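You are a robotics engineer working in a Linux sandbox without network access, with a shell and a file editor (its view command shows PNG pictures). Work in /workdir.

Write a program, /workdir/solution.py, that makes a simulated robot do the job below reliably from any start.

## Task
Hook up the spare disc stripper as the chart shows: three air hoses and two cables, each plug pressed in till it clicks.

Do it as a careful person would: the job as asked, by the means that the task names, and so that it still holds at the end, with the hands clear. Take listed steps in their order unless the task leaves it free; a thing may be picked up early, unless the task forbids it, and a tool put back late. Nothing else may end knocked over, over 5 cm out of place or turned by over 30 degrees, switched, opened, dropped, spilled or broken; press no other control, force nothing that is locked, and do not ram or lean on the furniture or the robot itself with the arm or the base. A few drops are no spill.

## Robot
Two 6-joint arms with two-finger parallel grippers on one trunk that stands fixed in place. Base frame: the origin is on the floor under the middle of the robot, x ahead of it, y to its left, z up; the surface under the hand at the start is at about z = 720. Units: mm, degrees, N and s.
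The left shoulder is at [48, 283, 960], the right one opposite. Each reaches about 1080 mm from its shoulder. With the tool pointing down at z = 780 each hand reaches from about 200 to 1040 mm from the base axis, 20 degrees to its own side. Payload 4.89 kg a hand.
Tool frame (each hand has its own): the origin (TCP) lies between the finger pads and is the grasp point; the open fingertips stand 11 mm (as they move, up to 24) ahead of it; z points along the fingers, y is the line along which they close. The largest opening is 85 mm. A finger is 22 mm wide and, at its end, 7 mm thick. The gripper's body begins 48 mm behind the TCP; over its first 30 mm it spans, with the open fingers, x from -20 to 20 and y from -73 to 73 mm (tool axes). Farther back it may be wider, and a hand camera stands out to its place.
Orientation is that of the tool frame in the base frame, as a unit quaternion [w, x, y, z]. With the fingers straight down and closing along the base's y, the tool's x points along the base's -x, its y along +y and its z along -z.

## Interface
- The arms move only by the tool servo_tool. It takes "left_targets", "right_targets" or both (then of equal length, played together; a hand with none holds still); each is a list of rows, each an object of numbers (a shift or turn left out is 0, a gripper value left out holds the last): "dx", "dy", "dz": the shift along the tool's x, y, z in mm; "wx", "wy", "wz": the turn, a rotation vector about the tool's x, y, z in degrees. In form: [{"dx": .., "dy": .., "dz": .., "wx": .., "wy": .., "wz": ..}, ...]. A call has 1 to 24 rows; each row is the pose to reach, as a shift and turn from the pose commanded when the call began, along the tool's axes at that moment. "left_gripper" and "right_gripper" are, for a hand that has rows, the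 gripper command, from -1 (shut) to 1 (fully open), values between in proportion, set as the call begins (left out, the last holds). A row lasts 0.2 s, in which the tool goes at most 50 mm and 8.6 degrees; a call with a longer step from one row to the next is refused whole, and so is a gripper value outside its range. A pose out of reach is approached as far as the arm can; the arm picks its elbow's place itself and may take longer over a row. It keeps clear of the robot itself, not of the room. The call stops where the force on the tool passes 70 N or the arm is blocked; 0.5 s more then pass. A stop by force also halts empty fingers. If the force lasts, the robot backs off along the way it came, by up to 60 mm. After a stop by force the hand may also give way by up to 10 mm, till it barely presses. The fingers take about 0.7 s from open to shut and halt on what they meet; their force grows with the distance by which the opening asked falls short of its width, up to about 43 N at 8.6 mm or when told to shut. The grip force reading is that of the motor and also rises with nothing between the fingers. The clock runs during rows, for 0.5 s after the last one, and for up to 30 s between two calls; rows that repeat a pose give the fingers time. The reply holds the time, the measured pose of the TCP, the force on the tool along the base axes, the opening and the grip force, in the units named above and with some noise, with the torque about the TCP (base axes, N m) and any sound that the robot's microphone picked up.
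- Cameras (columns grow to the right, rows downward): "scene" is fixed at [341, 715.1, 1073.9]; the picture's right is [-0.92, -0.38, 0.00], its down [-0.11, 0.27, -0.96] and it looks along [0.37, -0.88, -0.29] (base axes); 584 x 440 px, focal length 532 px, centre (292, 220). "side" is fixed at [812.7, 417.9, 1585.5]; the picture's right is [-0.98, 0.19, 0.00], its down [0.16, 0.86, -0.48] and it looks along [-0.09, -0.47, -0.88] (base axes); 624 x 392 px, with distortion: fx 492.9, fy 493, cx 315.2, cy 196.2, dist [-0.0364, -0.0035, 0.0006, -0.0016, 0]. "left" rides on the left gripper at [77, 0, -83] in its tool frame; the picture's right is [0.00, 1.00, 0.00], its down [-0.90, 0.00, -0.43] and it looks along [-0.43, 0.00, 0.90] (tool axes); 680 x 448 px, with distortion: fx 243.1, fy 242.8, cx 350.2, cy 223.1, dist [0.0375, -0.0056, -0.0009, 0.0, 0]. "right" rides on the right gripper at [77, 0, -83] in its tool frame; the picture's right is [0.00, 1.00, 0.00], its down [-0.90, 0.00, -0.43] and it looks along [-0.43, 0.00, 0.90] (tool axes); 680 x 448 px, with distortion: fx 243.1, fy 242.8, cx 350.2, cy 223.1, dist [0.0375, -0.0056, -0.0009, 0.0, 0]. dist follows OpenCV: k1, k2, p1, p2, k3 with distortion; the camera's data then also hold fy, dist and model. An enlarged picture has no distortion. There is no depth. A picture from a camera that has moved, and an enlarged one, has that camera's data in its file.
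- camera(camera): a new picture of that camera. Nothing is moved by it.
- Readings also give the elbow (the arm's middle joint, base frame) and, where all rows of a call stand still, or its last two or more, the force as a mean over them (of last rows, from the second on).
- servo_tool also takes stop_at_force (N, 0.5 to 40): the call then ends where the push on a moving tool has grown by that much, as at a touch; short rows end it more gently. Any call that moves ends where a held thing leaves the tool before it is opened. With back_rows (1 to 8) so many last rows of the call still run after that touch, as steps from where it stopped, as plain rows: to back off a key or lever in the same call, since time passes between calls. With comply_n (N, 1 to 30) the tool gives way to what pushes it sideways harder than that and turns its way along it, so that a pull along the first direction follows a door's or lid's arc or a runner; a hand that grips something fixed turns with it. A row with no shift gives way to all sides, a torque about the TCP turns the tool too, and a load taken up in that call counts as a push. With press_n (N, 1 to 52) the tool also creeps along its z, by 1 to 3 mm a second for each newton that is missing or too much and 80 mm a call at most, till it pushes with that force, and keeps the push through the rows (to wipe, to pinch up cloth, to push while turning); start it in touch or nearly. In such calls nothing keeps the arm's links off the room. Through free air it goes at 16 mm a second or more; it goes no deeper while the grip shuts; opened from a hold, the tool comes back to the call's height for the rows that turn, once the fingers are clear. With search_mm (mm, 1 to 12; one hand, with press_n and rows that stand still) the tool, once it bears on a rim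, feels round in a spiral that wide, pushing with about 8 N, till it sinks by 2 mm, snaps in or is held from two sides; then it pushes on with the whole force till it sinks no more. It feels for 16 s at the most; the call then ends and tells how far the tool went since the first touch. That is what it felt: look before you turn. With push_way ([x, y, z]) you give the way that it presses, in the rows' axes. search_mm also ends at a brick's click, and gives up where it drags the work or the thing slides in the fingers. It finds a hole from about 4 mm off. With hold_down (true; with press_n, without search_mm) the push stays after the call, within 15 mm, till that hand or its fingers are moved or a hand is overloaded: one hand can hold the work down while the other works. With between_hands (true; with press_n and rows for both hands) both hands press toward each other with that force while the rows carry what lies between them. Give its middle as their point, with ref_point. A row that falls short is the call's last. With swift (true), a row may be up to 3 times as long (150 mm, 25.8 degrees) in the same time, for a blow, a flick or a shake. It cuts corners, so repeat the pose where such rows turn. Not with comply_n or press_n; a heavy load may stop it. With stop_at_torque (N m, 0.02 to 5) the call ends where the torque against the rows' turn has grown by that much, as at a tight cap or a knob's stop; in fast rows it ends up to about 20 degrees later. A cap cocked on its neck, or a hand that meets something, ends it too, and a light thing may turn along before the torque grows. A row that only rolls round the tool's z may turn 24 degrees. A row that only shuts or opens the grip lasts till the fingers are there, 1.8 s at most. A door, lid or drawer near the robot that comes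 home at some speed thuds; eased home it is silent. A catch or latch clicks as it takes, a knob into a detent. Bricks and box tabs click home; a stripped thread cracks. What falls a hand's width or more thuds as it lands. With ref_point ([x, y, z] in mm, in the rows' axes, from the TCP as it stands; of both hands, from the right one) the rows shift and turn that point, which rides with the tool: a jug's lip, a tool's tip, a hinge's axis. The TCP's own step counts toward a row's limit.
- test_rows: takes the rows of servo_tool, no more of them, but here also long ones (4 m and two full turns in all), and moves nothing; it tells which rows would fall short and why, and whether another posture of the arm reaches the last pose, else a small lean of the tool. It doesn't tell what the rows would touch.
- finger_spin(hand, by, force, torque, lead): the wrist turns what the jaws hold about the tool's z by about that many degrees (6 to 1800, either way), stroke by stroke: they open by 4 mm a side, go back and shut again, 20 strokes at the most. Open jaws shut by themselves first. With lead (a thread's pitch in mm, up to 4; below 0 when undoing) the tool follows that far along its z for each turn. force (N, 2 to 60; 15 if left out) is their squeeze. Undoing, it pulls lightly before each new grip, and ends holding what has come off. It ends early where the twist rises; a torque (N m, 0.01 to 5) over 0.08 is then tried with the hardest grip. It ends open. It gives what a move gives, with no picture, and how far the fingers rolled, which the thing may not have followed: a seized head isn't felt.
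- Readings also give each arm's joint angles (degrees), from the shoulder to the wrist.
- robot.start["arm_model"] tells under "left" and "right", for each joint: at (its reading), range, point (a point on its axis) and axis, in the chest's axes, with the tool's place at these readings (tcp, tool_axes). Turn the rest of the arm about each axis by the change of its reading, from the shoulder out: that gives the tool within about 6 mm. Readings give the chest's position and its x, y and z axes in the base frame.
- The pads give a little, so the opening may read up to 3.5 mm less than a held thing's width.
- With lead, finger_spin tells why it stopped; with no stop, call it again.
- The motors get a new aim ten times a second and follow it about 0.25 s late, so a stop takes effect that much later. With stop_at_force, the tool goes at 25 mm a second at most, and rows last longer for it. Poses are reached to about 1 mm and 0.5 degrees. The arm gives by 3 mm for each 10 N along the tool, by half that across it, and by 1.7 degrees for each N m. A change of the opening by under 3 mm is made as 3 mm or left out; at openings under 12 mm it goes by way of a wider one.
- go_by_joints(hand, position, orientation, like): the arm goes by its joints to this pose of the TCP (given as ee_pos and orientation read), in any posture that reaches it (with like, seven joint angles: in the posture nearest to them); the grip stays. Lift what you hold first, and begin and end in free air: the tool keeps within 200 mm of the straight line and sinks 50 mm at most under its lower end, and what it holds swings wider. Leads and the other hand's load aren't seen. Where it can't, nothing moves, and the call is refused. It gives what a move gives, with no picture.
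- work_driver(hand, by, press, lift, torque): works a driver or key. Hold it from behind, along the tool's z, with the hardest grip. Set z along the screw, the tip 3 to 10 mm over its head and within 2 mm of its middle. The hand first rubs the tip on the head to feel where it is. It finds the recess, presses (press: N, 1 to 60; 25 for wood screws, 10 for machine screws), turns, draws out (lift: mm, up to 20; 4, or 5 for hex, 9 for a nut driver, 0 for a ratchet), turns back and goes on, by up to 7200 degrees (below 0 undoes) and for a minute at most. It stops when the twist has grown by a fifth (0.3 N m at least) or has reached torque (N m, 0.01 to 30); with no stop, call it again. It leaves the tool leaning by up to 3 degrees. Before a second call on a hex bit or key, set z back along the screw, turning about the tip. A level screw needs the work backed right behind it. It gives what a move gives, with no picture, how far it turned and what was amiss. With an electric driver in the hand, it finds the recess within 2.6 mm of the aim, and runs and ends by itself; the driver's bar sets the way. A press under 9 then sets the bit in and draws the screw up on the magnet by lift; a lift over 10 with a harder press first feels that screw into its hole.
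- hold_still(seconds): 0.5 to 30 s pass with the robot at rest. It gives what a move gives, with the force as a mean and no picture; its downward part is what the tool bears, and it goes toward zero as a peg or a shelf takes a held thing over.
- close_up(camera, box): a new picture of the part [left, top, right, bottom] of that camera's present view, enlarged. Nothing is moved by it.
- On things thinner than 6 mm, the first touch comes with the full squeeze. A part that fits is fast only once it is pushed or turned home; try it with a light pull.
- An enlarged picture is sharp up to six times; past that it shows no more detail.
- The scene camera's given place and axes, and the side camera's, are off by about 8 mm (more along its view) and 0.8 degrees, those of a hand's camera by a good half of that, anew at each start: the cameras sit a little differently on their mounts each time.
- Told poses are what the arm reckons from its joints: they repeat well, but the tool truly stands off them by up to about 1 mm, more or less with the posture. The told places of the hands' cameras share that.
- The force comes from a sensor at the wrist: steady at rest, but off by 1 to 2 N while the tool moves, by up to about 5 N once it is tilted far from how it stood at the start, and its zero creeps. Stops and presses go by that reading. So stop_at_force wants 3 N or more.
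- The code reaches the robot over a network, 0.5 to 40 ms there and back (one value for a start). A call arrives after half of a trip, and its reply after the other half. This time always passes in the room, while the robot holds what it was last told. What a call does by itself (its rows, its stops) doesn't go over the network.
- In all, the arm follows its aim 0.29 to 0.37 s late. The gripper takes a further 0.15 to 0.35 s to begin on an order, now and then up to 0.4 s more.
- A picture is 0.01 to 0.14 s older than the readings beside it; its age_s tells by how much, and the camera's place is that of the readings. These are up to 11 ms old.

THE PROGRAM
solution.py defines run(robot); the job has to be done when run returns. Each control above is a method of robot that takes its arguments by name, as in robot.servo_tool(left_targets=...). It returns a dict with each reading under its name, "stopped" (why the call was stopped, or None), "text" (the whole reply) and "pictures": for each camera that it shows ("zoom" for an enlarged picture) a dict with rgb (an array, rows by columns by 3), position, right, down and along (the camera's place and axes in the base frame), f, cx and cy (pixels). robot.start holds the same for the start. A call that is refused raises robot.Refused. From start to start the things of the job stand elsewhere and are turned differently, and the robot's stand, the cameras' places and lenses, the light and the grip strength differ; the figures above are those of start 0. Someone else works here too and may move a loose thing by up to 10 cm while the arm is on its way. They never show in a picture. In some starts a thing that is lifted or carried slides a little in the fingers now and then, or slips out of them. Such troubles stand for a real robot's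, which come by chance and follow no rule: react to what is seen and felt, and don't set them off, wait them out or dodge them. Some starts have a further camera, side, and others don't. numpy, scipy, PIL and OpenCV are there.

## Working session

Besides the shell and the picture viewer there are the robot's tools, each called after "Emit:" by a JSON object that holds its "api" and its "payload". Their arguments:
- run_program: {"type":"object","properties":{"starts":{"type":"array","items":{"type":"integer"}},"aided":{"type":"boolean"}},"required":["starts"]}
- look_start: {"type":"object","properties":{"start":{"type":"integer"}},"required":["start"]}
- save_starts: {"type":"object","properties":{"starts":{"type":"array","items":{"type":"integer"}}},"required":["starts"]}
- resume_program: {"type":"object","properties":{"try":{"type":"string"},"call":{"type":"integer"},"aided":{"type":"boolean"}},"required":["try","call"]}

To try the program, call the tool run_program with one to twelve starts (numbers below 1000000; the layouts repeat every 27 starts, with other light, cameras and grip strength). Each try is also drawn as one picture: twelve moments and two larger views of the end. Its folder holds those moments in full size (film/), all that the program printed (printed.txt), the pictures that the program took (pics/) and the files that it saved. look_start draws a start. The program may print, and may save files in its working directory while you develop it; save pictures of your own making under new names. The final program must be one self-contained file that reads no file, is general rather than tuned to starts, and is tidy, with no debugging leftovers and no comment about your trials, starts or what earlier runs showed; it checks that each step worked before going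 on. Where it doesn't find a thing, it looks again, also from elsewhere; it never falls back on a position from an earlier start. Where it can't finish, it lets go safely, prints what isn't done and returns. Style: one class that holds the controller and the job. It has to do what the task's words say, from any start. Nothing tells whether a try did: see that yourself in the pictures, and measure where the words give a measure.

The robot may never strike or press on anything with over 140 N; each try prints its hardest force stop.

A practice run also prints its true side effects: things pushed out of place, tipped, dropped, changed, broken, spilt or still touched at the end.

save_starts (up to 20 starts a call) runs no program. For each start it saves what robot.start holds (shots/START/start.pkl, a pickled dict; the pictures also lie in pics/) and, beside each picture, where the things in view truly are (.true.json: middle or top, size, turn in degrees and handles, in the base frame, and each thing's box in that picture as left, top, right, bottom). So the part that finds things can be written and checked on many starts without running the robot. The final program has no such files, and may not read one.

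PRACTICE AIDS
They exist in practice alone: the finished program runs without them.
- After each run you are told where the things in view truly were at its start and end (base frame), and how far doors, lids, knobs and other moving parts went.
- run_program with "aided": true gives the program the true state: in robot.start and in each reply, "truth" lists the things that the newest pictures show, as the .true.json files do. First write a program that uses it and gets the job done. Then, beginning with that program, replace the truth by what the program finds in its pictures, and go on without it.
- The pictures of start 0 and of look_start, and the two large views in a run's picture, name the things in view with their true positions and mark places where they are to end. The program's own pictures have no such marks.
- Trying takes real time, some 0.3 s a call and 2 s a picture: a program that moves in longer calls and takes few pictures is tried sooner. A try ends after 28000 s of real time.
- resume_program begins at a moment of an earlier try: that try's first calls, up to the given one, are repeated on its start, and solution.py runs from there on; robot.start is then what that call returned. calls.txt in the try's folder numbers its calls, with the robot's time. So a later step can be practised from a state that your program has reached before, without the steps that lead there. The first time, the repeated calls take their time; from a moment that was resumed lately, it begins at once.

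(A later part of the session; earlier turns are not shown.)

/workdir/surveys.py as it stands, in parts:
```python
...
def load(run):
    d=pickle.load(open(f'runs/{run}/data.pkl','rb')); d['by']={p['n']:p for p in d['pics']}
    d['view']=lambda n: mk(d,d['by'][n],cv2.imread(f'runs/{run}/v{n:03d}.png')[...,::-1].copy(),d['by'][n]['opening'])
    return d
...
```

Emit:
{"api": "run_program", "payload": {"starts": [3,4,5,6,7,8,10,11], "aided": true}}

```text
start 3: the program ran to its end; ended at 549 s after 347 calls; force stops 0; side effects: none; picture: runs/016_start3/film.png
truly, at the start (base frame, mm): blue hose middle [575.0, 120.0, 723.0]; blue hose plug middle [549.0, 288.0, 728.0], turned 8.0 degrees; blue hose plug middle [601.0, -48.0, 728.0], turned -171.0 degrees; red hose middle [790.0, -10.0, 723.0]; red hose plug middle [785.0, 175.0, 728.0], turned -178.0 degrees; red hose plug middle [796.0, -195.0, 728.0], turned 0.0 degrees; green hose middle [851.0, 56.0, 723.0]; green hose plug middle [863.0, 237.0, 728.0], turned -179.0 degrees; green hose plug middle [852.0, -127.0, 728.0], turned 180.0 degrees; grey cable middle [900.0, -75.0, 728.0]; grey cable plug middle [904.0, 120.0, 728.0], turned -175.0 degrees; grey cable plug middle [867.0, -267.0, 728.0], turned -19.0 degrees; yellow cable middle [940.0, 12.0, 723.0]; yellow cable plug middle [963.0, 165.0, 728.0], turned 174.0 degrees; yellow cable plug middle [916.0, -141.0, 728.0], turned -61.0 degrees
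truly, at the end (base frame, mm): blue hose middle [686.0, 172.0, 782.0]; blue hose plug middle [698.0, 174.0, 763.0], turned 9.0 degrees; blue hose plug middle [676.0, 250.0, 757.0], turned -167.0 degrees; red hose middle [744.0, 42.0, 784.0]; red hose plug middle [698.0, 132.0, 763.0], turned -15.0 degrees; red hose plug middle [698.0, -32.0, 765.0], turned -176.0 degrees; green hose middle [745.0, -5.0, 788.0]; green hose plug middle [698.0, 90.0, 763.0], turned 0.0 degrees; green hose plug middle [698.0, -78.0, 765.0], turned 177.0 degrees; grey cable middle [689.0, -103.0, 797.0]; grey cable plug middle [698.0, 45.0, 764.0], turned 19.0 degrees; grey cable plug middle [698.0, -153.0, 762.0], turned -179.0 degrees; yellow cable middle [702.0, -229.0, 863.0]; yellow cable plug middle [697.0, -198.0, 763.0], turned 15.0 degrees; yellow cable plug middle [698.0, -265.0, 790.0], turned -105.0 degrees
All ten plugs are home.

start 4: the program ran to its end; ended at 580 s after 355 calls; force stops 0; side effects: none; picture: runs/016_start4/film.png
truly, at the start (base frame, mm): blue hose middle [587.0, 29.0, 723.0]; blue hose plug middle [581.0, 198.0, 728.0], turned 2.0 degrees; blue hose plug middle [593.0, -141.0, 728.0], turned -178.0 degrees; red hose middle [805.0, -88.0, 723.0]; red hose plug middle [776.0, 95.0, 728.0], turned -172.0 degrees; red hose plug middle [838.0, -270.0, 728.0], turned 9.0 degrees; green hose middle [807.0, 34.0, 724.0]; green hose plug middle [825.0, 217.0, 728.0], turned 173.0 degrees; green hose plug middle [778.0, -147.0, 728.0], turned -26.0 degrees; grey cable middle [884.0, -88.0, 723.0]; grey cable plug middle [872.0, 106.0, 728.0], turned -175.0 degrees; grey cable plug middle [896.0, -283.0, 728.0], turned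 -171.0 degrees; yellow cable middle [913.0, -18.0, 723.0]; yellow cable plug middle [909.0, 137.0, 728.0], turned -176.0 degrees; yellow cable plug middle [917.0, -173.0, 728.0], turned -8.0 degrees
truly, at the end (base frame, mm): blue hose middle [684.0, 121.0, 782.0]; blue hose plug middle [698.0, 124.0, 763.0], turned 0.0 degrees; blue hose plug middle [676.0, 200.0, 757.0], turned 179.0 degrees; red hose middle [741.0, -8.0, 777.0]; red hose plug middle [698.0, 82.0, 763.0], turned -39.0 degrees; red hose plug middle [698.0, -82.0, 765.0], turned -166.0 degrees; green hose middle [735.0, -41.0, 781.0]; green hose plug middle [698.0, 40.0, 763.0], turned 104.0 degrees; green hose plug middle [698.0, -128.0, 765.0], turned 147.0 degrees; grey cable middle [696.0, -119.0, 853.0]; grey cable plug middle [698.0, -4.0, 763.0], turned 16.0 degrees; grey cable plug middle [697.0, -203.0, 762.0], turned 179.0 degrees; yellow cable middle [705.0, -317.0, 833.0]; yellow cable plug middle [698.0, -248.0, 761.0], turned -8.0 degrees; yellow cable plug middle [698.0, -315.0, 790.0], turned 161.0 degrees
All ten plugs are home.

start 5: the program ran to its end; ended at 680 s after 430 calls; force stops 0; side effects: none; picture: runs/016_start5/film.png
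truly, at the start (base frame, mm): blue hose middle [566.0, 42.0, 723.0]; blue hose plug middle [550.0, 211.0, 728.0], turned 5.0 degrees; blue hose plug middle [581.0, -128.0, 728.0], turned -175.0 degrees; red hose middle [805.0, -4.0, 724.0]; red hose plug middle [809.0, 176.0, 728.0], turned 172.0 degrees; red hose plug middle [809.0, -185.0, 728.0], turned -4.0 degrees; green hose middle [801.0, 74.0, 724.0]; green hose plug middle [801.0, 248.0, 728.0], turned -13.0 degrees; green hose plug middle [782.0, -91.0, 728.0], turned 161.0 degrees; grey cable middle [917.0, -71.0, 723.0]; grey cable plug middle [868.0, 118.0, 728.0], turned -164.0 degrees; grey cable plug middle [965.0, -260.0, 728.0], turned -161.0 degrees; yellow cable middle [903.0, 117.0, 723.0]; yellow cable plug middle [891.0, 271.0, 728.0], turned -173.0 degrees; yellow cable plug middle [916.0, -38.0, 728.0], turned -5.0 degrees
truly, at the end (base frame, mm): blue hose middle [681.0, 169.0, 781.0]; blue hose plug middle [698.0, 174.0, 763.0], turned 1.0 degrees; blue hose plug middle [676.0, 250.0, 757.0], turned 150.0 degrees; red hose middle [735.0, 46.0, 770.0]; red hose plug middle [698.0, 132.0, 763.0], turned -50.0 degrees; red hose plug middle [698.0, -32.0, 765.0], turned -164.0 degrees; green hose middle [725.0, 29.0, 790.0]; green hose plug middle [698.0, 90.0, 763.0], turned 130.0 degrees; green hose plug middle [698.0, -78.0, 765.0], turned -14.0 degrees; grey cable middle [688.0, -17.0, 798.0]; grey cable plug middle [698.0, -152.0, 761.0], turned 2.0 degrees; grey cable plug middle [698.0, 46.0, 763.0], turned 177.0 degrees; yellow cable middle [694.0, -269.0, 820.0]; yellow cable plug middle [698.0, -198.0, 761.0], turned -1.0 degrees; yellow cable plug middle [698.0, -265.0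, 790.0], turned 168.0 degrees
All ten plugs are home.

start 6: the program ran to its end; ended at 496 s after 315 calls; force stops 0; side effects: none; picture: runs/016_start6/film.png
truly, at the start (base frame, mm): blue hose middle [581.0, -160.0, 723.0]; blue hose plug middle [579.0, 10.0, 728.0], turned 0.0 degrees; blue hose plug middle [582.0, -330.0, 728.0], turned -179.0 degrees; red hose middle [801.0, -52.0, 725.0]; red hose plug middle [812.0, 133.0, 728.0], turned 176.0 degrees; red hose plug middle [789.0, -235.0, 728.0], turned -10.0 degrees; green hose middle [785.0, 31.0, 723.0]; green hose plug middle [812.0, 206.0, 728.0], turned 156.0 degrees; green hose plug middle [775.0, -149.0, 728.0], turned -10.0 degrees; grey cable middle [842.0, -137.0, 724.0]; grey cable plug middle [884.0, 53.0, 728.0], turned -24.0 degrees; grey cable plug middle [799.0, -327.0, 728.0], turned 168.0 degrees; yellow cable middle [886.0, -27.0, 723.0]; yellow cable plug middle [858.0, 126.0, 728.0], turned -164.0 degrees; yellow cable plug middle [914.0, -179.0, 728.0], turned -161.0 degrees
truly, at the end (base frame, mm): blue hose middle [709.0, 132.0, 792.0]; blue hose plug middle [698.0, 74.0, 763.0], turned -78.0 degrees; blue hose plug middle [676.0, 150.0, 757.0], turned 175.0 degrees; red hose middle [743.0, -70.0, 794.0]; red hose plug middle [698.0, 32.0, 763.0], turned -15.0 degrees; red hose plug middle [698.0, -132.0, 765.0], turned -162.0 degrees; green hose middle [747.0, -95.0, 791.0]; green hose plug middle [698.0, -10.0, 763.0], turned 10.0 degrees; green hose plug middle [698.0, -178.0, 765.0], turned 167.0 degrees; grey cable middle [701.0, -170.0, 849.0]; grey cable plug middle [698.0, -55.0, 763.0], turned 27.0 degrees; grey cable plug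 middle [697.0, -253.0, 762.0], turned 177.0 degrees; yellow cable middle [680.0, -303.0, 808.0]; yellow cable plug middle [697.0, -365.0, 790.0], turned -9.0 degrees; yellow cable plug middle [698.0, -298.0, 761.0], turned -106.0 degrees
All ten plugs are home.

start 7: the program ran to its end; ended at 1589 s after 1118 calls; force stops 0; side effects: none; picture: runs/016_start7/film.png
truly, at the start (base frame, mm): blue hose middle [598.0, 3.0, 723.0]; blue hose plug middle [592.0, 173.0, 728.0], turned 2.0 degrees; blue hose plug middle [604.0, -167.0, 728.0], turned -178.0 degrees; red hose middle [815.0, -96.0, 723.0]; red hose plug middle [796.0, 87.0, 728.0], turned -174.0 degrees; red hose plug middle [834.0, -280.0, 728.0], turned -173.0 degrees; green hose middle [842.0, 89.0, 723.0]; green hose plug middle [869.0, 270.0, 728.0], turned -12.0 degrees; green hose plug middle [782.0, -80.0, 728.0], turned 160.0 degrees; grey cable middle [846.0, 9.0, 724.0]; grey cable plug middle [807.0, 199.0, 728.0], turned -170.0 degrees; grey cable plug middle [862.0, -181.0, 728.0], turned -8.0 degrees; yellow cable middle [929.0, -58.0, 723.0]; yellow cable plug middle [941.0, 97.0, 728.0], turned 178.0 degrees; yellow cable plug middle [918.0, -213.0, 728.0], turned -13.0 degrees
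truly, at the end (base frame, mm): blue hose middle [685.0, 167.0, 786.0]; blue hose plug middle [698.0, 174.0, 763.0], turned 1.0 degrees; blue hose plug middle [676.0, 250.0, 757.0], turned 109.0 degrees; red hose middle [692.0, 11.0, 790.0]; red hose plug middle [697.0, -32.0, 765.0], turned 108.0 degrees; red hose plug middle [698.0, 131.0, 764.0], turned 132.0 degrees; green hose middle [702.0, -10.0, 794.0]; green hose plug middle [698.0, 90.0, 764.0], turned -15.0 degrees; green hose plug middle [698.0, -78.0, 765.0], turned -17.0 degrees; grey cable middle [712.0, -38.0, 792.0]; grey cable plug middle [698.0, 46.0, 763.0], turned -45.0 degrees; grey cable plug middle [698.0, -152.0, 761.0], turned -87.0 degrees; yellow cable middle [712.0, -234.0, 861.0]; yellow cable plug middle [698.0, -198.0, 761.0], turned -9.0 degrees; yellow cable plug middle [698.0, -265.0, 790.0], turned -163.0 degrees
All ten plugs are home.

start 8: the program ran to its end; ended at 522 s after 312 calls; force stops 0; side effects: none; picture: runs/016_start8/film.png
truly, at the start (base frame, mm): blue hose middle [595.0, 147.0, 723.0]; blue hose plug middle [600.0, 317.0, 728.0], turned -2.0 degrees; blue hose plug middle [589.0, -22.0, 728.0], turned 178.0 degrees; red hose middle [813.0, -20.0, 723.0]; red hose plug middle [805.0, 165.0, 728.0], turned -177.0 degrees; red hose plug middle [820.0, -205.0, 728.0], turned 1.0 degrees; green hose middle [860.0, 47.0, 723.0]; green hose plug middle [877.0, 231.0, 728.0], turned 175.0 degrees; green hose plug middle [843.0, -137.0, 728.0], turned 176.0 degrees; grey cable middle [889.0, -78.0, 723.0]; grey cable plug middle [900.0, 116.0, 728.0], turned 179.0 degrees; grey cable plug middle [878.0, -273.0, 728.0], turned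 -178.0 degrees; yellow cable middle [917.0, 54.0, 723.0]; yellow cable plug middle [918.0, 209.0, 728.0], turned -178.0 degrees; yellow cable plug middle [916.0, -101.0, 728.0], turned -10.0 degrees
truly, at the end (base frame, mm): blue hose middle [725.0, 209.0, 775.0]; blue hose plug middle [676.0, 250.0, 757.0], turned -2.0 degrees; blue hose plug middle [698.0, 174.0, 763.0], turned 169.0 degrees; red hose middle [741.0, 44.0, 781.0]; red hose plug middle [698.0, 132.0, 763.0], turned -15.0 degrees; red hose plug middle [698.0, -32.0, 765.0], turned -177.0 degrees; green hose middle [744.0, -3.0, 787.0]; green hose plug middle [698.0, 90.0, 763.0], turned 9.0 degrees; green hose plug middle [698.0, -78.0, 765.0], turned 167.0 degrees; grey cable middle [688.0, -78.0, 849.0]; grey cable plug middle [698.0, 45.0, 764.0], turned 8.0 degrees; grey cable plug middle [697.0, -153.0, 761.0], turned -152.0 degrees; yellow cable middle [711.0, -234.0, 861.0]; yellow cable plug middle [698.0, -198.0, 761.0], turned 2.0 degrees; yellow cable plug middle [698.0, -265.0, 790.0], turned -176.0 degrees
All ten plugs are home.

start 10: the program ran to its end; ended at 541 s after 335 calls; force stops 0; side effects: none; picture: runs/016_start10/film.png
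truly, at the start (base frame, mm): blue hose middle [597.0, 141.0, 723.0]; blue hose plug middle [593.0, 311.0, 728.0], turned 1.0 degrees; blue hose plug middle [600.0, -28.0, 728.0], turned -179.0 degrees; red hose middle [782.0, 88.0, 723.0]; red hose plug middle [782.0, 273.0, 728.0], turned -180.0 degrees; red hose plug middle [782.0, -97.0, 728.0], turned -1.0 degrees; green hose middle [867.0, 187.0, 723.0]; green hose plug middle [893.0, 370.0, 728.0], turned 175.0 degrees; green hose plug middle [857.0, 2.0, 728.0], turned -176.0 degrees; grey cable middle [887.0, 15.0, 723.0]; grey cable plug middle [906.0, 209.0, 728.0], turned 180.0 degrees; grey cable plug middle [859.0, -178.0, 728.0], turned -7.0 degrees; yellow cable middle [949.0, 169.0, 723.0]; yellow cable plug middle [946.0, 324.0, 728.0], turned -177.0 degrees; yellow cable plug middle [952.0, 14.0, 728.0], turned -8.0 degrees
truly, at the end (base frame, mm): blue hose middle [681.0, 268.0, 785.0]; blue hose plug middle [698.0, 274.0, 763.0], turned 0.0 degrees; blue hose plug middle [676.0, 350.0, 757.0], turned 117.0 degrees; red hose middle [745.0, 142.0, 787.0]; red hose plug middle [698.0, 232.0, 763.0], turned -17.0 degrees; red hose plug middle [698.0, 68.0, 765.0], turned 170.0 degrees; green hose middle [749.0, 96.0, 792.0]; green hose plug middle [698.0, 190.0, 763.0], turned -1.0 degrees; green hose plug middle [698.0, 22.0, 765.0], turned -163.0 degrees; grey cable middle [697.0, 33.0, 854.0]; grey cable plug middle [698.0, 146.0, 763.0], turned 16.0 degrees; grey cable plug middle [698.0, -53.0, 761.0], turned -165.0 degrees; yellow cable middle [688.0, -166.0, 823.0]; yellow cable plug middle [698.0, -98.0, 761.0], turned -7.0 degrees; yellow cable plug middle [698.0, -165.0, 790.0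], turned 123.0 degrees; primed test piece middle [615.0, -850.0, 734.0], turned -90.0 degrees
All ten plugs are home.

start 11: the program ran to its end; ended at 4415 s after 6298 calls; force stops 0; side effects: none; picture: runs/016_start11/film.png
truly, at the start (base frame, mm): blue hose middle [563.0, -29.0, 723.0]; blue hose plug middle [585.0, 139.0, 728.0], turned -8.0 degrees; blue hose plug middle [541.0, -198.0, 728.0], turned 173.0 degrees; red hose middle [780.0, -127.0, 723.0]; red hose plug middle [787.0, 58.0, 728.0], turned 178.0 degrees; red hose plug middle [773.0, -312.0, 728.0], turned -3.0 degrees; green hose middle [841.0, 25.0, 723.0]; green hose plug middle [827.0, 209.0, 728.0], turned -175.0 degrees; green hose plug middle [855.0, -160.0, 728.0], turned -175.0 degrees; grey cable middle [898.0, -190.0, 723.0]; grey cable plug middle [883.0, 5.0, 728.0], turned -174.0 degrees; grey cable plug middle [913.0, -384.0, 728.0], turned -170.0 degrees; yellow cable middle [912.0, -58.0, 723.0]; yellow cable plug middle [887.0, 95.0, 728.0], turned -169.0 degrees; yellow cable plug middle [937.0, -211.0, 728.0], turned 0.0 degrees
truly, at the end (base frame, mm): blue hose middle [701.0, 114.0, 776.0]; blue hose plug middle [698.0, 74.0, 763.0], turned 4.0 degrees; blue hose plug middle [676.0, 150.0, 758.0], turned 14.0 degrees; red hose middle [723.0, -36.0, 771.0]; red hose plug middle [698.0, -132.0, 765.0], turned -4.0 degrees; red hose plug middle [698.0, 32.0, 763.0], turned -162.0 degrees; green hose middle [731.0, -98.0, 771.0]; green hose plug middle [698.0, -178.0, 765.0], turned 10.0 degrees; green hose plug middle [698.0, -10.0, 763.0], turned 177.0 degrees; grey cable middle [697.0, -171.0, 853.0]; grey cable plug middle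 [698.0, -55.0, 763.0], turned 30.0 degrees; grey cable plug middle [697.0, -253.0, 762.0], turned 178.0 degrees; yellow cable middle [797.0, -284.0, 790.0]; yellow cable plug middle [698.0, -298.0, 761.0], turned 0.0 degrees; yellow cable plug middle [933.0, -261.0, 730.0], turned 39.0 degrees
Not done: no plug is seen home in SHUT, OPEN, OUT, IN, EYE
```

```bash
cd /workdir; python3 hic.py 016_start3 016_start4 016_start5 016_start6 016_start8 016_start10; grep "measure_standing" runs/016_start3/log.txt | cut -c1-80 | grep "yellow\|grey"
```

```text
== 016_start3
[152 c103] find_plugs red 1 ['[772.4 209. 727.9] h93 e-0'] TRUE [([773 209 728] -177 90) ([698 -32 765] -176 0)] 
[152 c103] plan_plugging None 
[152 c103] plan_shifting left [772.4 209. 727.9] h93 e-0 -> None held [11.6 0. 21.5] lean 90 s0.00 wrist [-0 0 1] open 28 cost 24 
[179 c116] lay_down done 
[422 c268] servo left {} [909.6 113 831.7] [-0.7 -1.4 -1.5] open 0 row 5 (left hand): the held thing left the tool []
[423 c268] carry FAILED 
[431 c271] lay_down done 
[466 c293] servo left {'press_n': 10} [679.2 -198 790.2] [-0.4 1.8 1.4] open 15.2 row 3 (left hand): it sank and bears again or is held from two sides; the comm []
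[540 c338] measure_standing grey [698.2 45.5 754.8] 1 
[544 c345] inspect {} ['A' 'AIR' 'B' 'COIL' 'EYE' 'IN' 'OPEN' 'OUT' 'P' 'SHUT'] 
[549 c347] END [] real 926
== 016_start4
[199 c130] find_plugs green 2 ['[ 778.9 -113.9 727.9] h-75 e0' '[775.2 255. 727.9] h84 e0'] TRUE [([775 256 728] -7 90) ([778 -114 728] -165 90)] 
[199 c130] plan_plugging None 
[199 c130] plan_shifting None 
[204 c133] plan_tugging left [771.8 223.6 728.1] h95 e6 -> None held [11.6 0. 23.2] lean 90 s0.00 wrist [0.1 -0.09 0.99] open 28 cost 40 
[214 c136] servo left {'stop_at_force': 6} [775.1 209.7 749.1] [-0.4 0.1 1.2] open 27.6 row 14 (left hand)F; the []
[234 c143] lay_down done 
[234 c143] tug done 
[479 c293] servo right {} [932.3 -265.4 793.5] [-1.3 -0.3 0.9] open 0 row 5 (right hand): the held thing left the tool []
[461 c284] plan_plugging right [ 937.6 -252.3 728.8] h-3 e-15 -> EYE held [ 1.7 0. 27.5] lean 45 s0.00 wrist [0.24 -0.22 0.95] open 28 cost 12 
[481 c293] pick False open 0 
[494 c302] find_plugs yellow 1 ['[ 936.9 -255.9 727.9] h-2 e0'] TRUE [([698 -248 761] -8 0) ([936 -255 728] 12 87)] 
[494 c302] plan_plugging None 
[494 c302] plan_shifting right [ 936.9 -255.9 727.9] h-2 e0 -> None held [-11.6 0. 17.5] lean -90 s0.00 wrist [0 0 1] open 28 cost 51 
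[520 c315] lay_down done 
[575 c353] inspect {} ['A' 'AIR' 'B' 'COIL' 'EYE' 'IN' 'OPEN' 'OUT' 'P' 'SHUT'] 
[580 c355] END [] real 835
== 016_start5
[204 c140] plan_plugging left [708.9 90.2 761. ] h-168 e1 -> B held [ 2.8 0. 27.5] lean 53 s0.00 wrist [0.01 0 1] open 28 cost 17 
[217 c147] pick False open 6.8 
[231 c168] find_plugs green 2 ['[ 800.4 -120.3 727.9] h-81 e0' '[734.8 97.3 750.3] h-156 e43'] TRUE [([731 95 754] 38 131) ([800 -120 728] 9 90)] 
[231 c168] plan_plugging None 
[231 c168] plan_shifting right [ 800.4 -120.3 727.9] h-81 e0 -> None held [11.6 0. 17.5] lean 90 s0.00 wrist [0 0 1] open 28 cost 3 
[261 c181] lay_down done 
[311 c214] plan_plugging right [750.8 79.6 734.3] h118 e3 -> B held [ 1.7 0. 27.5] lean 45 s0.00 wrist [0.03 -0.05 1] open 28 cost 2 
[319 c217] pick False open 28.3 
[330 c226] plan_plugging right [750.8 79.5 734.4] h118 e3 -> B held [ 1.7 0. 27.5] lean 45 s0.00 wrist [0.02 -0.05 1] open 28 cost 42 
[338 c229] pick False open 27.9 
[349 c238] find_plugs green 1 ['[750.8 79.6 734.1] h120 e1'] TRUE [([751 80 734] 30 90) ([698 -78 765] -14 1)] 
[349 c238] plan_plugging None 
[349 c238] plan_shifting left [750.8 79.6 734.1] h120 e1 -> None held [11.6 0. 17.5] lean 90 s0.00 wrist [0.01 -0.02 1] open 28 cost 86 
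[349 c238] plan_plugging None 
[358 c241] pick False open 27.6 
[368 c251] find_plugs green 1 ['[750.7 79.7 734. ] h120 e1'] TRUE [([751 80 734] 30 90) ([698 -78 765] -14 1)] 
[368 c251] plan_plugging None 
[368 c251] plan_shifting left [750.7 79.7 734. ] h120 e1 -> None held [11.6 0. 17.5] lean 90 s0.00 wrist [0.01 -0.02 1] open 28 cost 126 
[368 c251] plan_plugging None 
[377 c254] pick False open 28.3 
[387 c263] find_plugs green 1 ['[750.8 79.5 733.4] h120 e1'] TRUE [([751 80 734] 30 90) ([698 -78 765] -14 1)] 
[387 c263] plan_plugging None 
[387 c263] plan_shifting None 
[390 c266] plan_tugging left [800.9 20.8 749.3] h50 e-36 -> None held [11.5 0. 12. ] lean 90 s0.00 wrist [0.37 0.45 0.81] open 28 cost 35 
[421 c276] lay_down done 
[421 c276] tug done 
[675 c428] inspect {} ['A' 'AIR' 'B' 'COIL' 'EYE' 'IN' 'OPEN' 'OUT' 'P' 'SHUT'] 
[680 c430] END [] real 1124
== 016_start6
[456 c289] look_in_hand [ 1.2 -0.5 27.8] lean 45 s0.96 open 15.1 base [ 834.4 -439.5 743.2] tilt 18.2 TRUE [([698 -365 790] -9 0) ([834 -440 744] -12 19)] 
[490 c313] inspect {} ['A' 'AIR' 'B' 'COIL' 'EYE' 'IN' 'OPEN' 'OUT' 'P' 'SHUT'] 
[496 c315] END [] real 843
== 016_start8
[298 c185] plan_plugging right [ 867.3 -269.3 727.9] h-92 e0 -> OUT held [ 1.7 0. 27.5] lean 45 s0.00 wrist [0 0 1] open 28 cost 6 
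[309 c188] pick False open 28.1 
[517 c310] inspect {} ['A' 'AIR' 'B' 'COIL' 'EYE' 'IN' 'OPEN' 'OUT' 'P' 'SHUT'] 
[522 c312] END [] real 752
== 016_start10
[70 c52] find_plugs blue 1 ['[600.6 9.3 727.9] h-107 e0'] TRUE [([698 274 763] 0 0) ([601 9 728] 164 89)] 
[70 c52] plan_plugging None 
[70 c52] plan_shifting left [600.6 9.3 727.9] h-107 e0 -> None held [11.6 0. 21.5] lean 90 s0.00 wrist [0 0 1] open 28 cost 29 
[96 c65] lay_down done 
[272 c175] find_plugs green 1 ['[775.3 -66.6 727.9] h-108 e0'] TRUE [([698 190 763] -1 0) ([775 -66 728] -18 90)] 
[272 c175] plan_plugging None 
[272 c175] plan_shifting right [775.3 -66.6 727.9] h-108 e0 -> None held [ 8.8 0. 24.6] lean 75 s0.00 wrist [0.08 -0.03 1] open 28 cost 23 
[298 c188] lay_down done 
[536 c333] inspect {} ['A' 'AIR' 'B' 'COIL' 'EYE' 'IN' 'OPEN' 'OUT' 'P' 'SHUT'] 
[541 c335] END [] real 763
[540 c338] measure_standing grey [698.2  45.5 754.8] 1.0 (0.1s)
[540 c339] measure_standing yellow [ 698.2 -265.5  781.8] -0.6 (0.1s)
[540 c340] measure_standing yellow [ 698.2 -198.5  752.8] 0.3 (0.1s)
[540 c342] measure_standing grey [ 698.2 -152.5  752.8] 0.4 (0.1s)
```

```bash
cd /workdir && python3 hic.py 016_start11 > tmp/h11.txt; wc -l tmp/h11.txt; head -60 tmp/h11.txt | cut -c1-150
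```

```text
2095 tmp/h11.txt
== 016_start11
[183 c119] servo right {'press_n': 10} [677.3 32.2 788.3] [0 0.3 0.6] open 15.2 row 3 (right hand): it sank and bears again or is held from two sides;
[196 c124] insert False off [-3.1 -0.3 3.8] 
[207 c129] sweep (-22 28) 
[467 c290] servo right {} [931.4 -258 793.6] [0.1 -0.1 -0.5] open 28.5 None ['right hand out of reach approached as far as the arm can: row 2 (row 2: 
[468 c291] servo right {'stop_at_force': 6} [931.4 -258 793.6] [0.2 0.1 -0.4] open 28.5 None ['right hand out of reach approached as far as the arm ca
[454 c285] plan_plugging right [ 934.7 -261.4 728.7] h9 e-16 -> EYE held [ 1.7 0. 27.5] lean 45 s0.00 wrist [0.26 0.13 0.96] open 28 cost 6 
[471 c293] pick False open 0 
[474 c296] servo right {} [918 -252.7 869.6] [0.1 0.5 -0.8] open 27 None ['right hand out of reach approached as far as the arm can: row 3 (row 3: joi
[476 c297] servo left {} [493.7 523.7 1016.8] [0.2 0.3 -0.5] open 85.1 None ['right hand out of reach approached as far as the arm can: row 1 (row 1: 
[480 c302] servo right {} [918 -254.2 869.5] [0 -0.1 -0.9] open 28.1 None ['right hand out of reach approached as far as the arm can: row 1 (row 1: jo
[477 c300] plan_plugging right [ 933.7 -261.5 728.1] h9 e-15 -> EYE held [ 1.7 0. 27.5] lean 45 s0.00 wrist [0.22 0.24 0.95] open 28 cost 52 
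[481 c302] pick False open 28.1 
[485 c305] servo right {} [902.5 -243.8 912.1] [0.6 -0.1 -0.5] open 27.7 None ['right hand out of reach approached as far as the arm can: row 3 (row 3
[486 c306] servo left {} [494.5 523.3 1017.3] [0.4 0.1 -0.2] open 85.1 None ['right hand out of reach approached as far as the arm can: row 1 (row 1: 
[488 c309] find_plugs yellow 1 ['[ 933.8 -262.2 726.2] h9 e-14'] TRUE [([698 -298 761] 0 1) ([933 -261 730] 39 73)] 
[488 c309] plan_plugging None 
[488 c309] plan_shifting right [ 933.8 -262.2 726.2] h9 e-14 -> None held [-11.1 0. 23.2] lean -75 s0.00 wrist [0.24 0.04 0.97] open 28 cost 89 
[491 c311] servo right {} [902.6 -246.4 912.2] [0.5 0.4 -1] open 27.7 None ['right hand out of reach approached as far as the arm can: row 1 (row 1: j
[488 c309] plan_plugging None 
[494 c311] pick False open 27.7 
[496 c314] servo right {} [888.2 -245.7 956.4] [0.6 0.6 -1] open 27.7 None ['right hand out of reach approached as far as the arm can: row 3 (row 3: j
[497 c315] servo left {} [492.8 522.9 1017.9] [0.1 0.1 -0.4] open 85.1 None ['right hand out of reach approached as far as the arm can: row 1 (row 1: 
[499 c318] find_plugs yellow 1 ['[ 934.4 -262.4 723.4] h9 e-14'] TRUE [([698 -298 761] 0 1) ([933 -261 730] 39 73)] 
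[499 c318] plan_plugging None 
[499 c318] plan_shifting right [ 934.4 -262.4 723.4] h9 e-14 -> None held [-11.1 0. 23.2] lean -75 s0.00 wrist [0.23 0.04 0.97] open 28 cost 129 
[502 c320] servo right {} [888.5 -247.7 956.2] [0.2 0.2 -1.1] open 28.1 None ['right hand out of reach approached as far as the arm can: row 1 (row 1:
[499 c318] plan_plugging None 
[504 c320] pick False open 28.1 
[506 c323] servo right {} [873.8 -246.7 999.8] [0.4 0.1 -0.7] open 28.1 None ['right hand out of reach approached as far as the arm can: row 3 (row 3:
[508 c324] servo left {} [493.5 523.4 1017.7] [0.1 -0.1 -0.1] open 85.1 None ['right hand out of reach approached as far as the arm can: row 1 (row 1:
[509 c331] servo left {} [500.3 502.5 1014.6] [0.2 0.4 -0.3] open 85.1 None ['right hand out of reach approached as far as the arm can: row 1 (row 1: 
[512 c338] servo left {} [510.8 484.1 1011.2] [0.1 0.3 -0.4] open 85.1 None ['right hand out of reach approached as far as the arm can: row 1 (row 1: 
[516 c345] servo left {} [526.5 469.4 1008.3] [0.1 0 -0.4] open 85.1 None ['right hand out of reach approached as far as the arm can: row 1 (row 1: jo
[519 c352] servo left {} [529.3 449.8 1004] [0.1 0.9 -0.2] open 85.1 None ['right hand out of reach approached as far as the arm can: row 1 (row 1: jo
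[522 c358] find_plugs yellow 1 [] TRUE [([698 -298 761] 0 1) ([933 -261 730] 39 73)] 
[522 c358] find_plugs yellow 1 [] TRUE [([698 -298 761] 0 1) ([933 -261 730] 39 73)] 
[522 c358] plan_plugging None 
[522 c358] plan_shifting None 
[522 c358] plan_tugging None 
[522 c359] servo left {} [533.3 428.7 1000.8] [0.1 0.7 -0.5] open 85.1 None ['right hand out of reach approached as far as the arm can: row 1 (row 1: 
[526 c364] measure_standing yellow [ 698.5 -298.2 752.2] None 
[526 c365] measure_standing green [ 698.6 -178.2 756.2] None 
[526 c366] measure_standing grey [ 698.5 -252.2 752.2] None 
[526 c367] measure_standing blue [698.9 73.8 754.2] -3 
[526 c368] measure_standing red [ 698.7 -132.2 756.2] None 
[526 c369] servo left {} [537.7 408.4 998.7] [0.3 0.3 -0.7] open 85.1 None ['right hand out of reach approached as far as the arm can: row 1 (row 1: j
[528 c370] servo left {} [542.3 387.2 995.2] [0.3 0.6 -0.3] open 85.1 None ['right hand out of reach approached as far as the arm can: row 1 (row 1: j
[529 c371] measure_standing yellow [ 698.5 -298.2 752.2] None 
[529 c372] measure_standing green [ 698.6 -178.2 756.2] None 
[529 c373] measure_standing grey [ 698.5 -252.2 752.2] None 
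[529 c374] measure_standing red [ 698.7 -132.2 756.2] None 
[529 c375] servo left {} [546.6 367.5 992.4] [0.7 0.6 -0.6] open 85.1 None ['right hand out of reach approached as far as the arm can: row 1 (row 1: j
[530 c376] servo left {} [550.5 347.4 989.7] [0.1 0.1 -0.6] open 85.1 None ['right hand out of reach approached as far as the arm can: row 1 (row 1: j
[532 c377] measure_standing yellow [ 698.5 -298.2 752.2] None 
[532 c378] measure_standing green [ 698.6 -178.2 756.2] None 
[532 c379] measure_standing grey [ 698.5 -252.2 752.2] None 
[532 c380] measure_standing red [ 698.7 -132.2 756.2] None 
[532 c381] servo left {} [554.8 326.6 986.9] [0.2 0.3 -0.6] open 85.1 None ['right hand out of reach approached as far as the arm can: row 1 (row 1: j
[534 c381] inspect {} ['A' 'AIR' 'B' 'COIL' 'P'] 
```

```bash
cd /workdir && for n in 287 289 290 296 297 323; do awk -v n=$n '$1==n && $2=="servo_tool"{f=1;print;next} f&&/^[0-9]+ (servo|camera|close)/{exit} f' runs/016_start11/texts.txt | grep -E "servo_tool|out of reach|right_joint|right_ee|right_ori" | cut -c1-420; done; sed -n '1,/^# -.*camera/p' src/b_geom.py; python3 -c "
import pickle
s=pickle.load(open('shots/11/start.pkl','rb'))
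m=s['arm_model']['right']
print(m if not isinstance(m,dict) else {k:(v if k!='joints' else [(j['range']) for j in v]) for k,v in m.items()})" | cut -c1-900
```

```text
287 servo_tool {'right_targets': (24, [-61.0, 14.3, 118.7, -42.1, -3.2, 162.8]), 'right_gripper': -0.3411764705882353} 
right_ee_pos: [919.5, -256.4, 833.4]
right_orientation: [0.021, 0.962, 0.101, 0.252]
right_joint angles: [2.1, 52.5, 0.0, 72.1, 153.9, 90.5, 170.0]
290 servo_tool {'right_targets': (24, [-9.8, -0.3, 8.7, 84.3, 14.7, -153.9])} 
right_ee_pos: [931.4, -258.0, 793.6]
right_orientation: [0.028, 0.966, 0.055, 0.249]
right_joint angles: [2.6, 57.3, 0.0, 69.1, 155.4, 92.8, 175.3]
right hand out of reach, approached as far as the arm can: row 2 (row 2: joint 6 at its end (1 is at the shoulder); short by 1.0 mm and 6.0 degrees)
296 servo_tool {'right_targets': (24, [-144.8, 2.8, -199.3, -44.9, -12.0, 161.0])} 
right_ee_pos: [918.0, -252.7, 869.6]
right_orientation: [0.028, 0.967, 0.06, 0.248]
right_joint angles: [3.0, 49.9, 0.0, 70.9, 149.6, 92.8, 175.1]
right hand out of reach, approached as far as the arm can: row 3 (row 3: joint 6 at its end (1 is at the shoulder); short by 5.0 mm and 4.0 degrees)
297 servo_tool {'left_targets': (24, [-379.4, -470.1, 70.2, 0.0, 0.2, -0.0]), 'right_targets': (24, [-15.4, 17.8, -96.8, 44.5, 6.6, -171.0]), 'left_gripper': 1, 'right_gripper': 1} 
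right_ee_pos: [918.7, -253.5, 869.7]
right_orientation: [0.029, 0.967, 0.057, 0.248]
right_joint angles: [3.0, 49.9, 0.0, 70.8, 149.4, 93.0, 175.5]
right hand out of reach, approached as far as the arm can: row 1 (row 1: joint 6 at its end (1 is at the shoulder); short by 2.0 mm and 4.0 degrees)
323 servo_tool {'right_targets': (24, [-182.3, -2.5, -47.3, -44.1, -13.5, 162.0])} 
right_ee_pos: [873.8, -246.7, 999.8]
right_orientation: [0.036, 0.966, 0.064, 0.246]
right_joint angles: [4.0, 36.6, 0.0, 73.8, 139.0, 94.1, 175.4]
right hand out of reach, approached as far as the arm can: row 3 (row 3: joint 6 at its end (1 is at the shoulder); short by 4.0 mm and 4.0 degrees)
# ---------------------------------------------------------------- geometry

def unit(v):
    v = np.asarray(v, float)
    return v / np.maximum(np.linalg.norm(v, axis=-1, keepdims=True), 1e-9)


def turn(vector):
    return Rotation.from_rotvec(vector, degrees=True).as_matrix()


def turn_vector(matrix):
    return Rotation.from_matrix(matrix).as_rotvec(degrees=True)


def heading(degrees):
    angle = np.radians(degrees)
    return np.stack([np.cos(angle), np.sin(angle), np.zeros_like(angle)], -1)


def angle_between(a, b):
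    return float(np.degrees(np.arccos(np.clip(unit(a) @ unit(b), -1, 1))))


def near(point, places, distance):
    return any(np.linalg.norm(point - place) < distance for place in places)


def posture(hand, position, axes):
    """The six joint angles for a tool pose and the corners of the arm, or None if out of reach."""
    mirror = np.array([1.0, SIDE[hand], 1.0])
    base = np.array([60.0, 420.0, 960.0])
    tool_x, tool_z = axes[:, 0] * mirror, axes[:, 2] * mirror
    wrist = position * mirror - 242 * tool_z - base
    radial = np.sqrt(max(wrist[0] ** 2 + wrist[1] ** 2 - 134 ** 2, 1.0))
    azimuth = np.arctan2(wrist[1], wrist[0]) + np.arctan2(134, radial)
    ahead = np.array([np.cos(azimuth), np.sin(azimuth), 0])
    across = np.array([-ahead[1], ahead[0], 0])
    rise = np.arctan2(tool_z @ ahead, -tool_z[2])
    link = np.cos(rise) * ahead + np.sin(rise) * UP
    out, up = radial - 100 * np.cos(rise), wrist[2] - 100 * np.sin(rise)
    bend = (out ** 2 + up ** 2 - 425 ** 2 - 392 ** 2) / (2 * 425 * 392)
    if abs(bend) > 1:
        return None
    elbow = np.arccos(bend)
    shoulder = np.arctan2(out, up) - np.arctan2(392 * np.sin(elbow), 425 + 392 * bend)
    roll = np.arctan2(np.linalg.det([link, tool_x, tool_z]), -link @ tool_x)
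    joints = np.degrees([-azimuth, shoulder, elbow, shoulder + elbow + rise,
                         np.arccos(-tool_z @ across), roll])
    if np.any(joints < (-90, -60, 14, -60, 20, -170)) or np.any(joints > (90, 108, 155, 265, 160, 170)):
        return None
    knee = 425 * (np.sin(shoulder) * ahead + np.cos(shoulder) * UP)
    corner = wrist - 100 * link
    corners = [knee, corner + 127 * across, corner + 165 * across, corner, corner - 25 * link,
               wrist, wrist - 25 * tool_z, wrist + 110 * tool_z]
    return Record(joints=joints, corners=(np.array(corners) + base) * mirror)


def yaw_and_lean(hand, position, axes):
    """A tool pose as a yaw that follows the wrist joint and a lean in the yawed frame."""
    tool_z = axes[:, 2]
    lean = unit(np.cross(-UP, tool_z)) * angle_between(-UP, tool_z)
    flat = turn(-lean) @ axes @ FINGERS_DOWN
    yaw = np.degrees(np.arctan2(flat[1, 0], flat[0, 0]))
    arm = posture(hand, position, axes)
    middle = SIDE[hand] * (arm.joints[5] - arm.joints[0] if arm else -15)
    return (yaw - middle + 180) % 360 - 180 + middle, flat.T @ lean


def tool_axes(yaw=0.0, lean=(0, 0, 0)):
    return turn([0, 0, yaw]) @ turn(lean) @ FINGERS_DOWN


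def smooth_path(hand, start, goal, step):
    """Poses along a line that eases in and out, keeps the wrist in range and bows inward to stay within reach."""
    (yaw0, lean0), (yaw1, lean1) = yaw_and_lean(hand, *start), yaw_and_lean(hand, *goal)
    inward = unit(([60, SIDE[hand] * 420, 0] - (start[0] + goal[0]) / 2) * [1, 1, 0])
    count = int(max(1, np.linalg.norm(goal[0] - start[0]) / step, abs(yaw1 - yaw0) / 12))
    for bow in range(0, 200, 20):
        while True:
            poses = [(start[0] + s * (goal[0] - start[0]) + bow * np.sin(np.pi * s) * inward,
                      tool_axes(yaw0 + s * (yaw1 - yaw0), lean0 + s * (lean1 - lean0)))
                     for s in np.cumsum([0.5] + [1.0] * (count - 1) + [0.5]) / count]
            if all(np.linalg.norm(b[0] - a[0]) <= step and np.linalg.norm(turn_vector(a[1].T @ b[1])) < 8
                   for a, b in zip([start] + poses, poses)):
                break
            count += 1
        if all(posture(hand, *pose) for pose in poses) or not (posture(hand, *start) and posture(hand, *goal)):
            break
    return poses


def route(hand, corners, step=45.0):
    return [pose for leg in zip(corners, corners[1:]) for pose in smooth_path(hand, *leg, step)]


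def overhead(pose):
    """The pose high over a low one; far out it is lower and drawn in, to stay within reach."""
    position, axes = pose
    far = np.clip((position[0] - 800) / 80, 0, 1)
    return np.array([position[0] - 25 * far, position[1], max(position[2], BENCH_Z + 215 - 65 * far)]), axes


# ---------------------------------------------------------------- cameras
{'at': [-10.14, 16.42, 0.0, 83.09, 99.54, 90.07, -10.13], 'range': [[-170.0, 170.0], [-95.0, 112.0], [0.0, 0.0], [2.0, 164.0], [-66.0, 273.0], [-170.0, 170.0], [-175.0, 175.0]], 'point': [[60.0, -420.0, 0.0], [84.3, -284.2, 0.0], [84.3, -284.2, 0.0], [179.5, -434.3, 407.7], [560.0, -502.3, 342.9], [582.4, -377.3, 342.9], [680.9, -395.0, 243.0]], 'axis': [[0.0, 0.0, 1.0], [0.176, 0.9844, 0.0], [0.0, 0.0, 0.0], [0.176, 0.9844, 0.0], [-0.176, -0.9844, 0.0], [-0.9844, 0.176, -0.0006], [0.0004, -0.0013, -1.0]], 'slides': [False, False, False, False, False, False, False], 'tcp': [680.9, -395.2, 100.9], 'tool_axes': [[-1.0, 0.0001, -0.0004], [0.0001, 1.0, -0.0013], [0.0004, -0.0013, -1.0]]}
```

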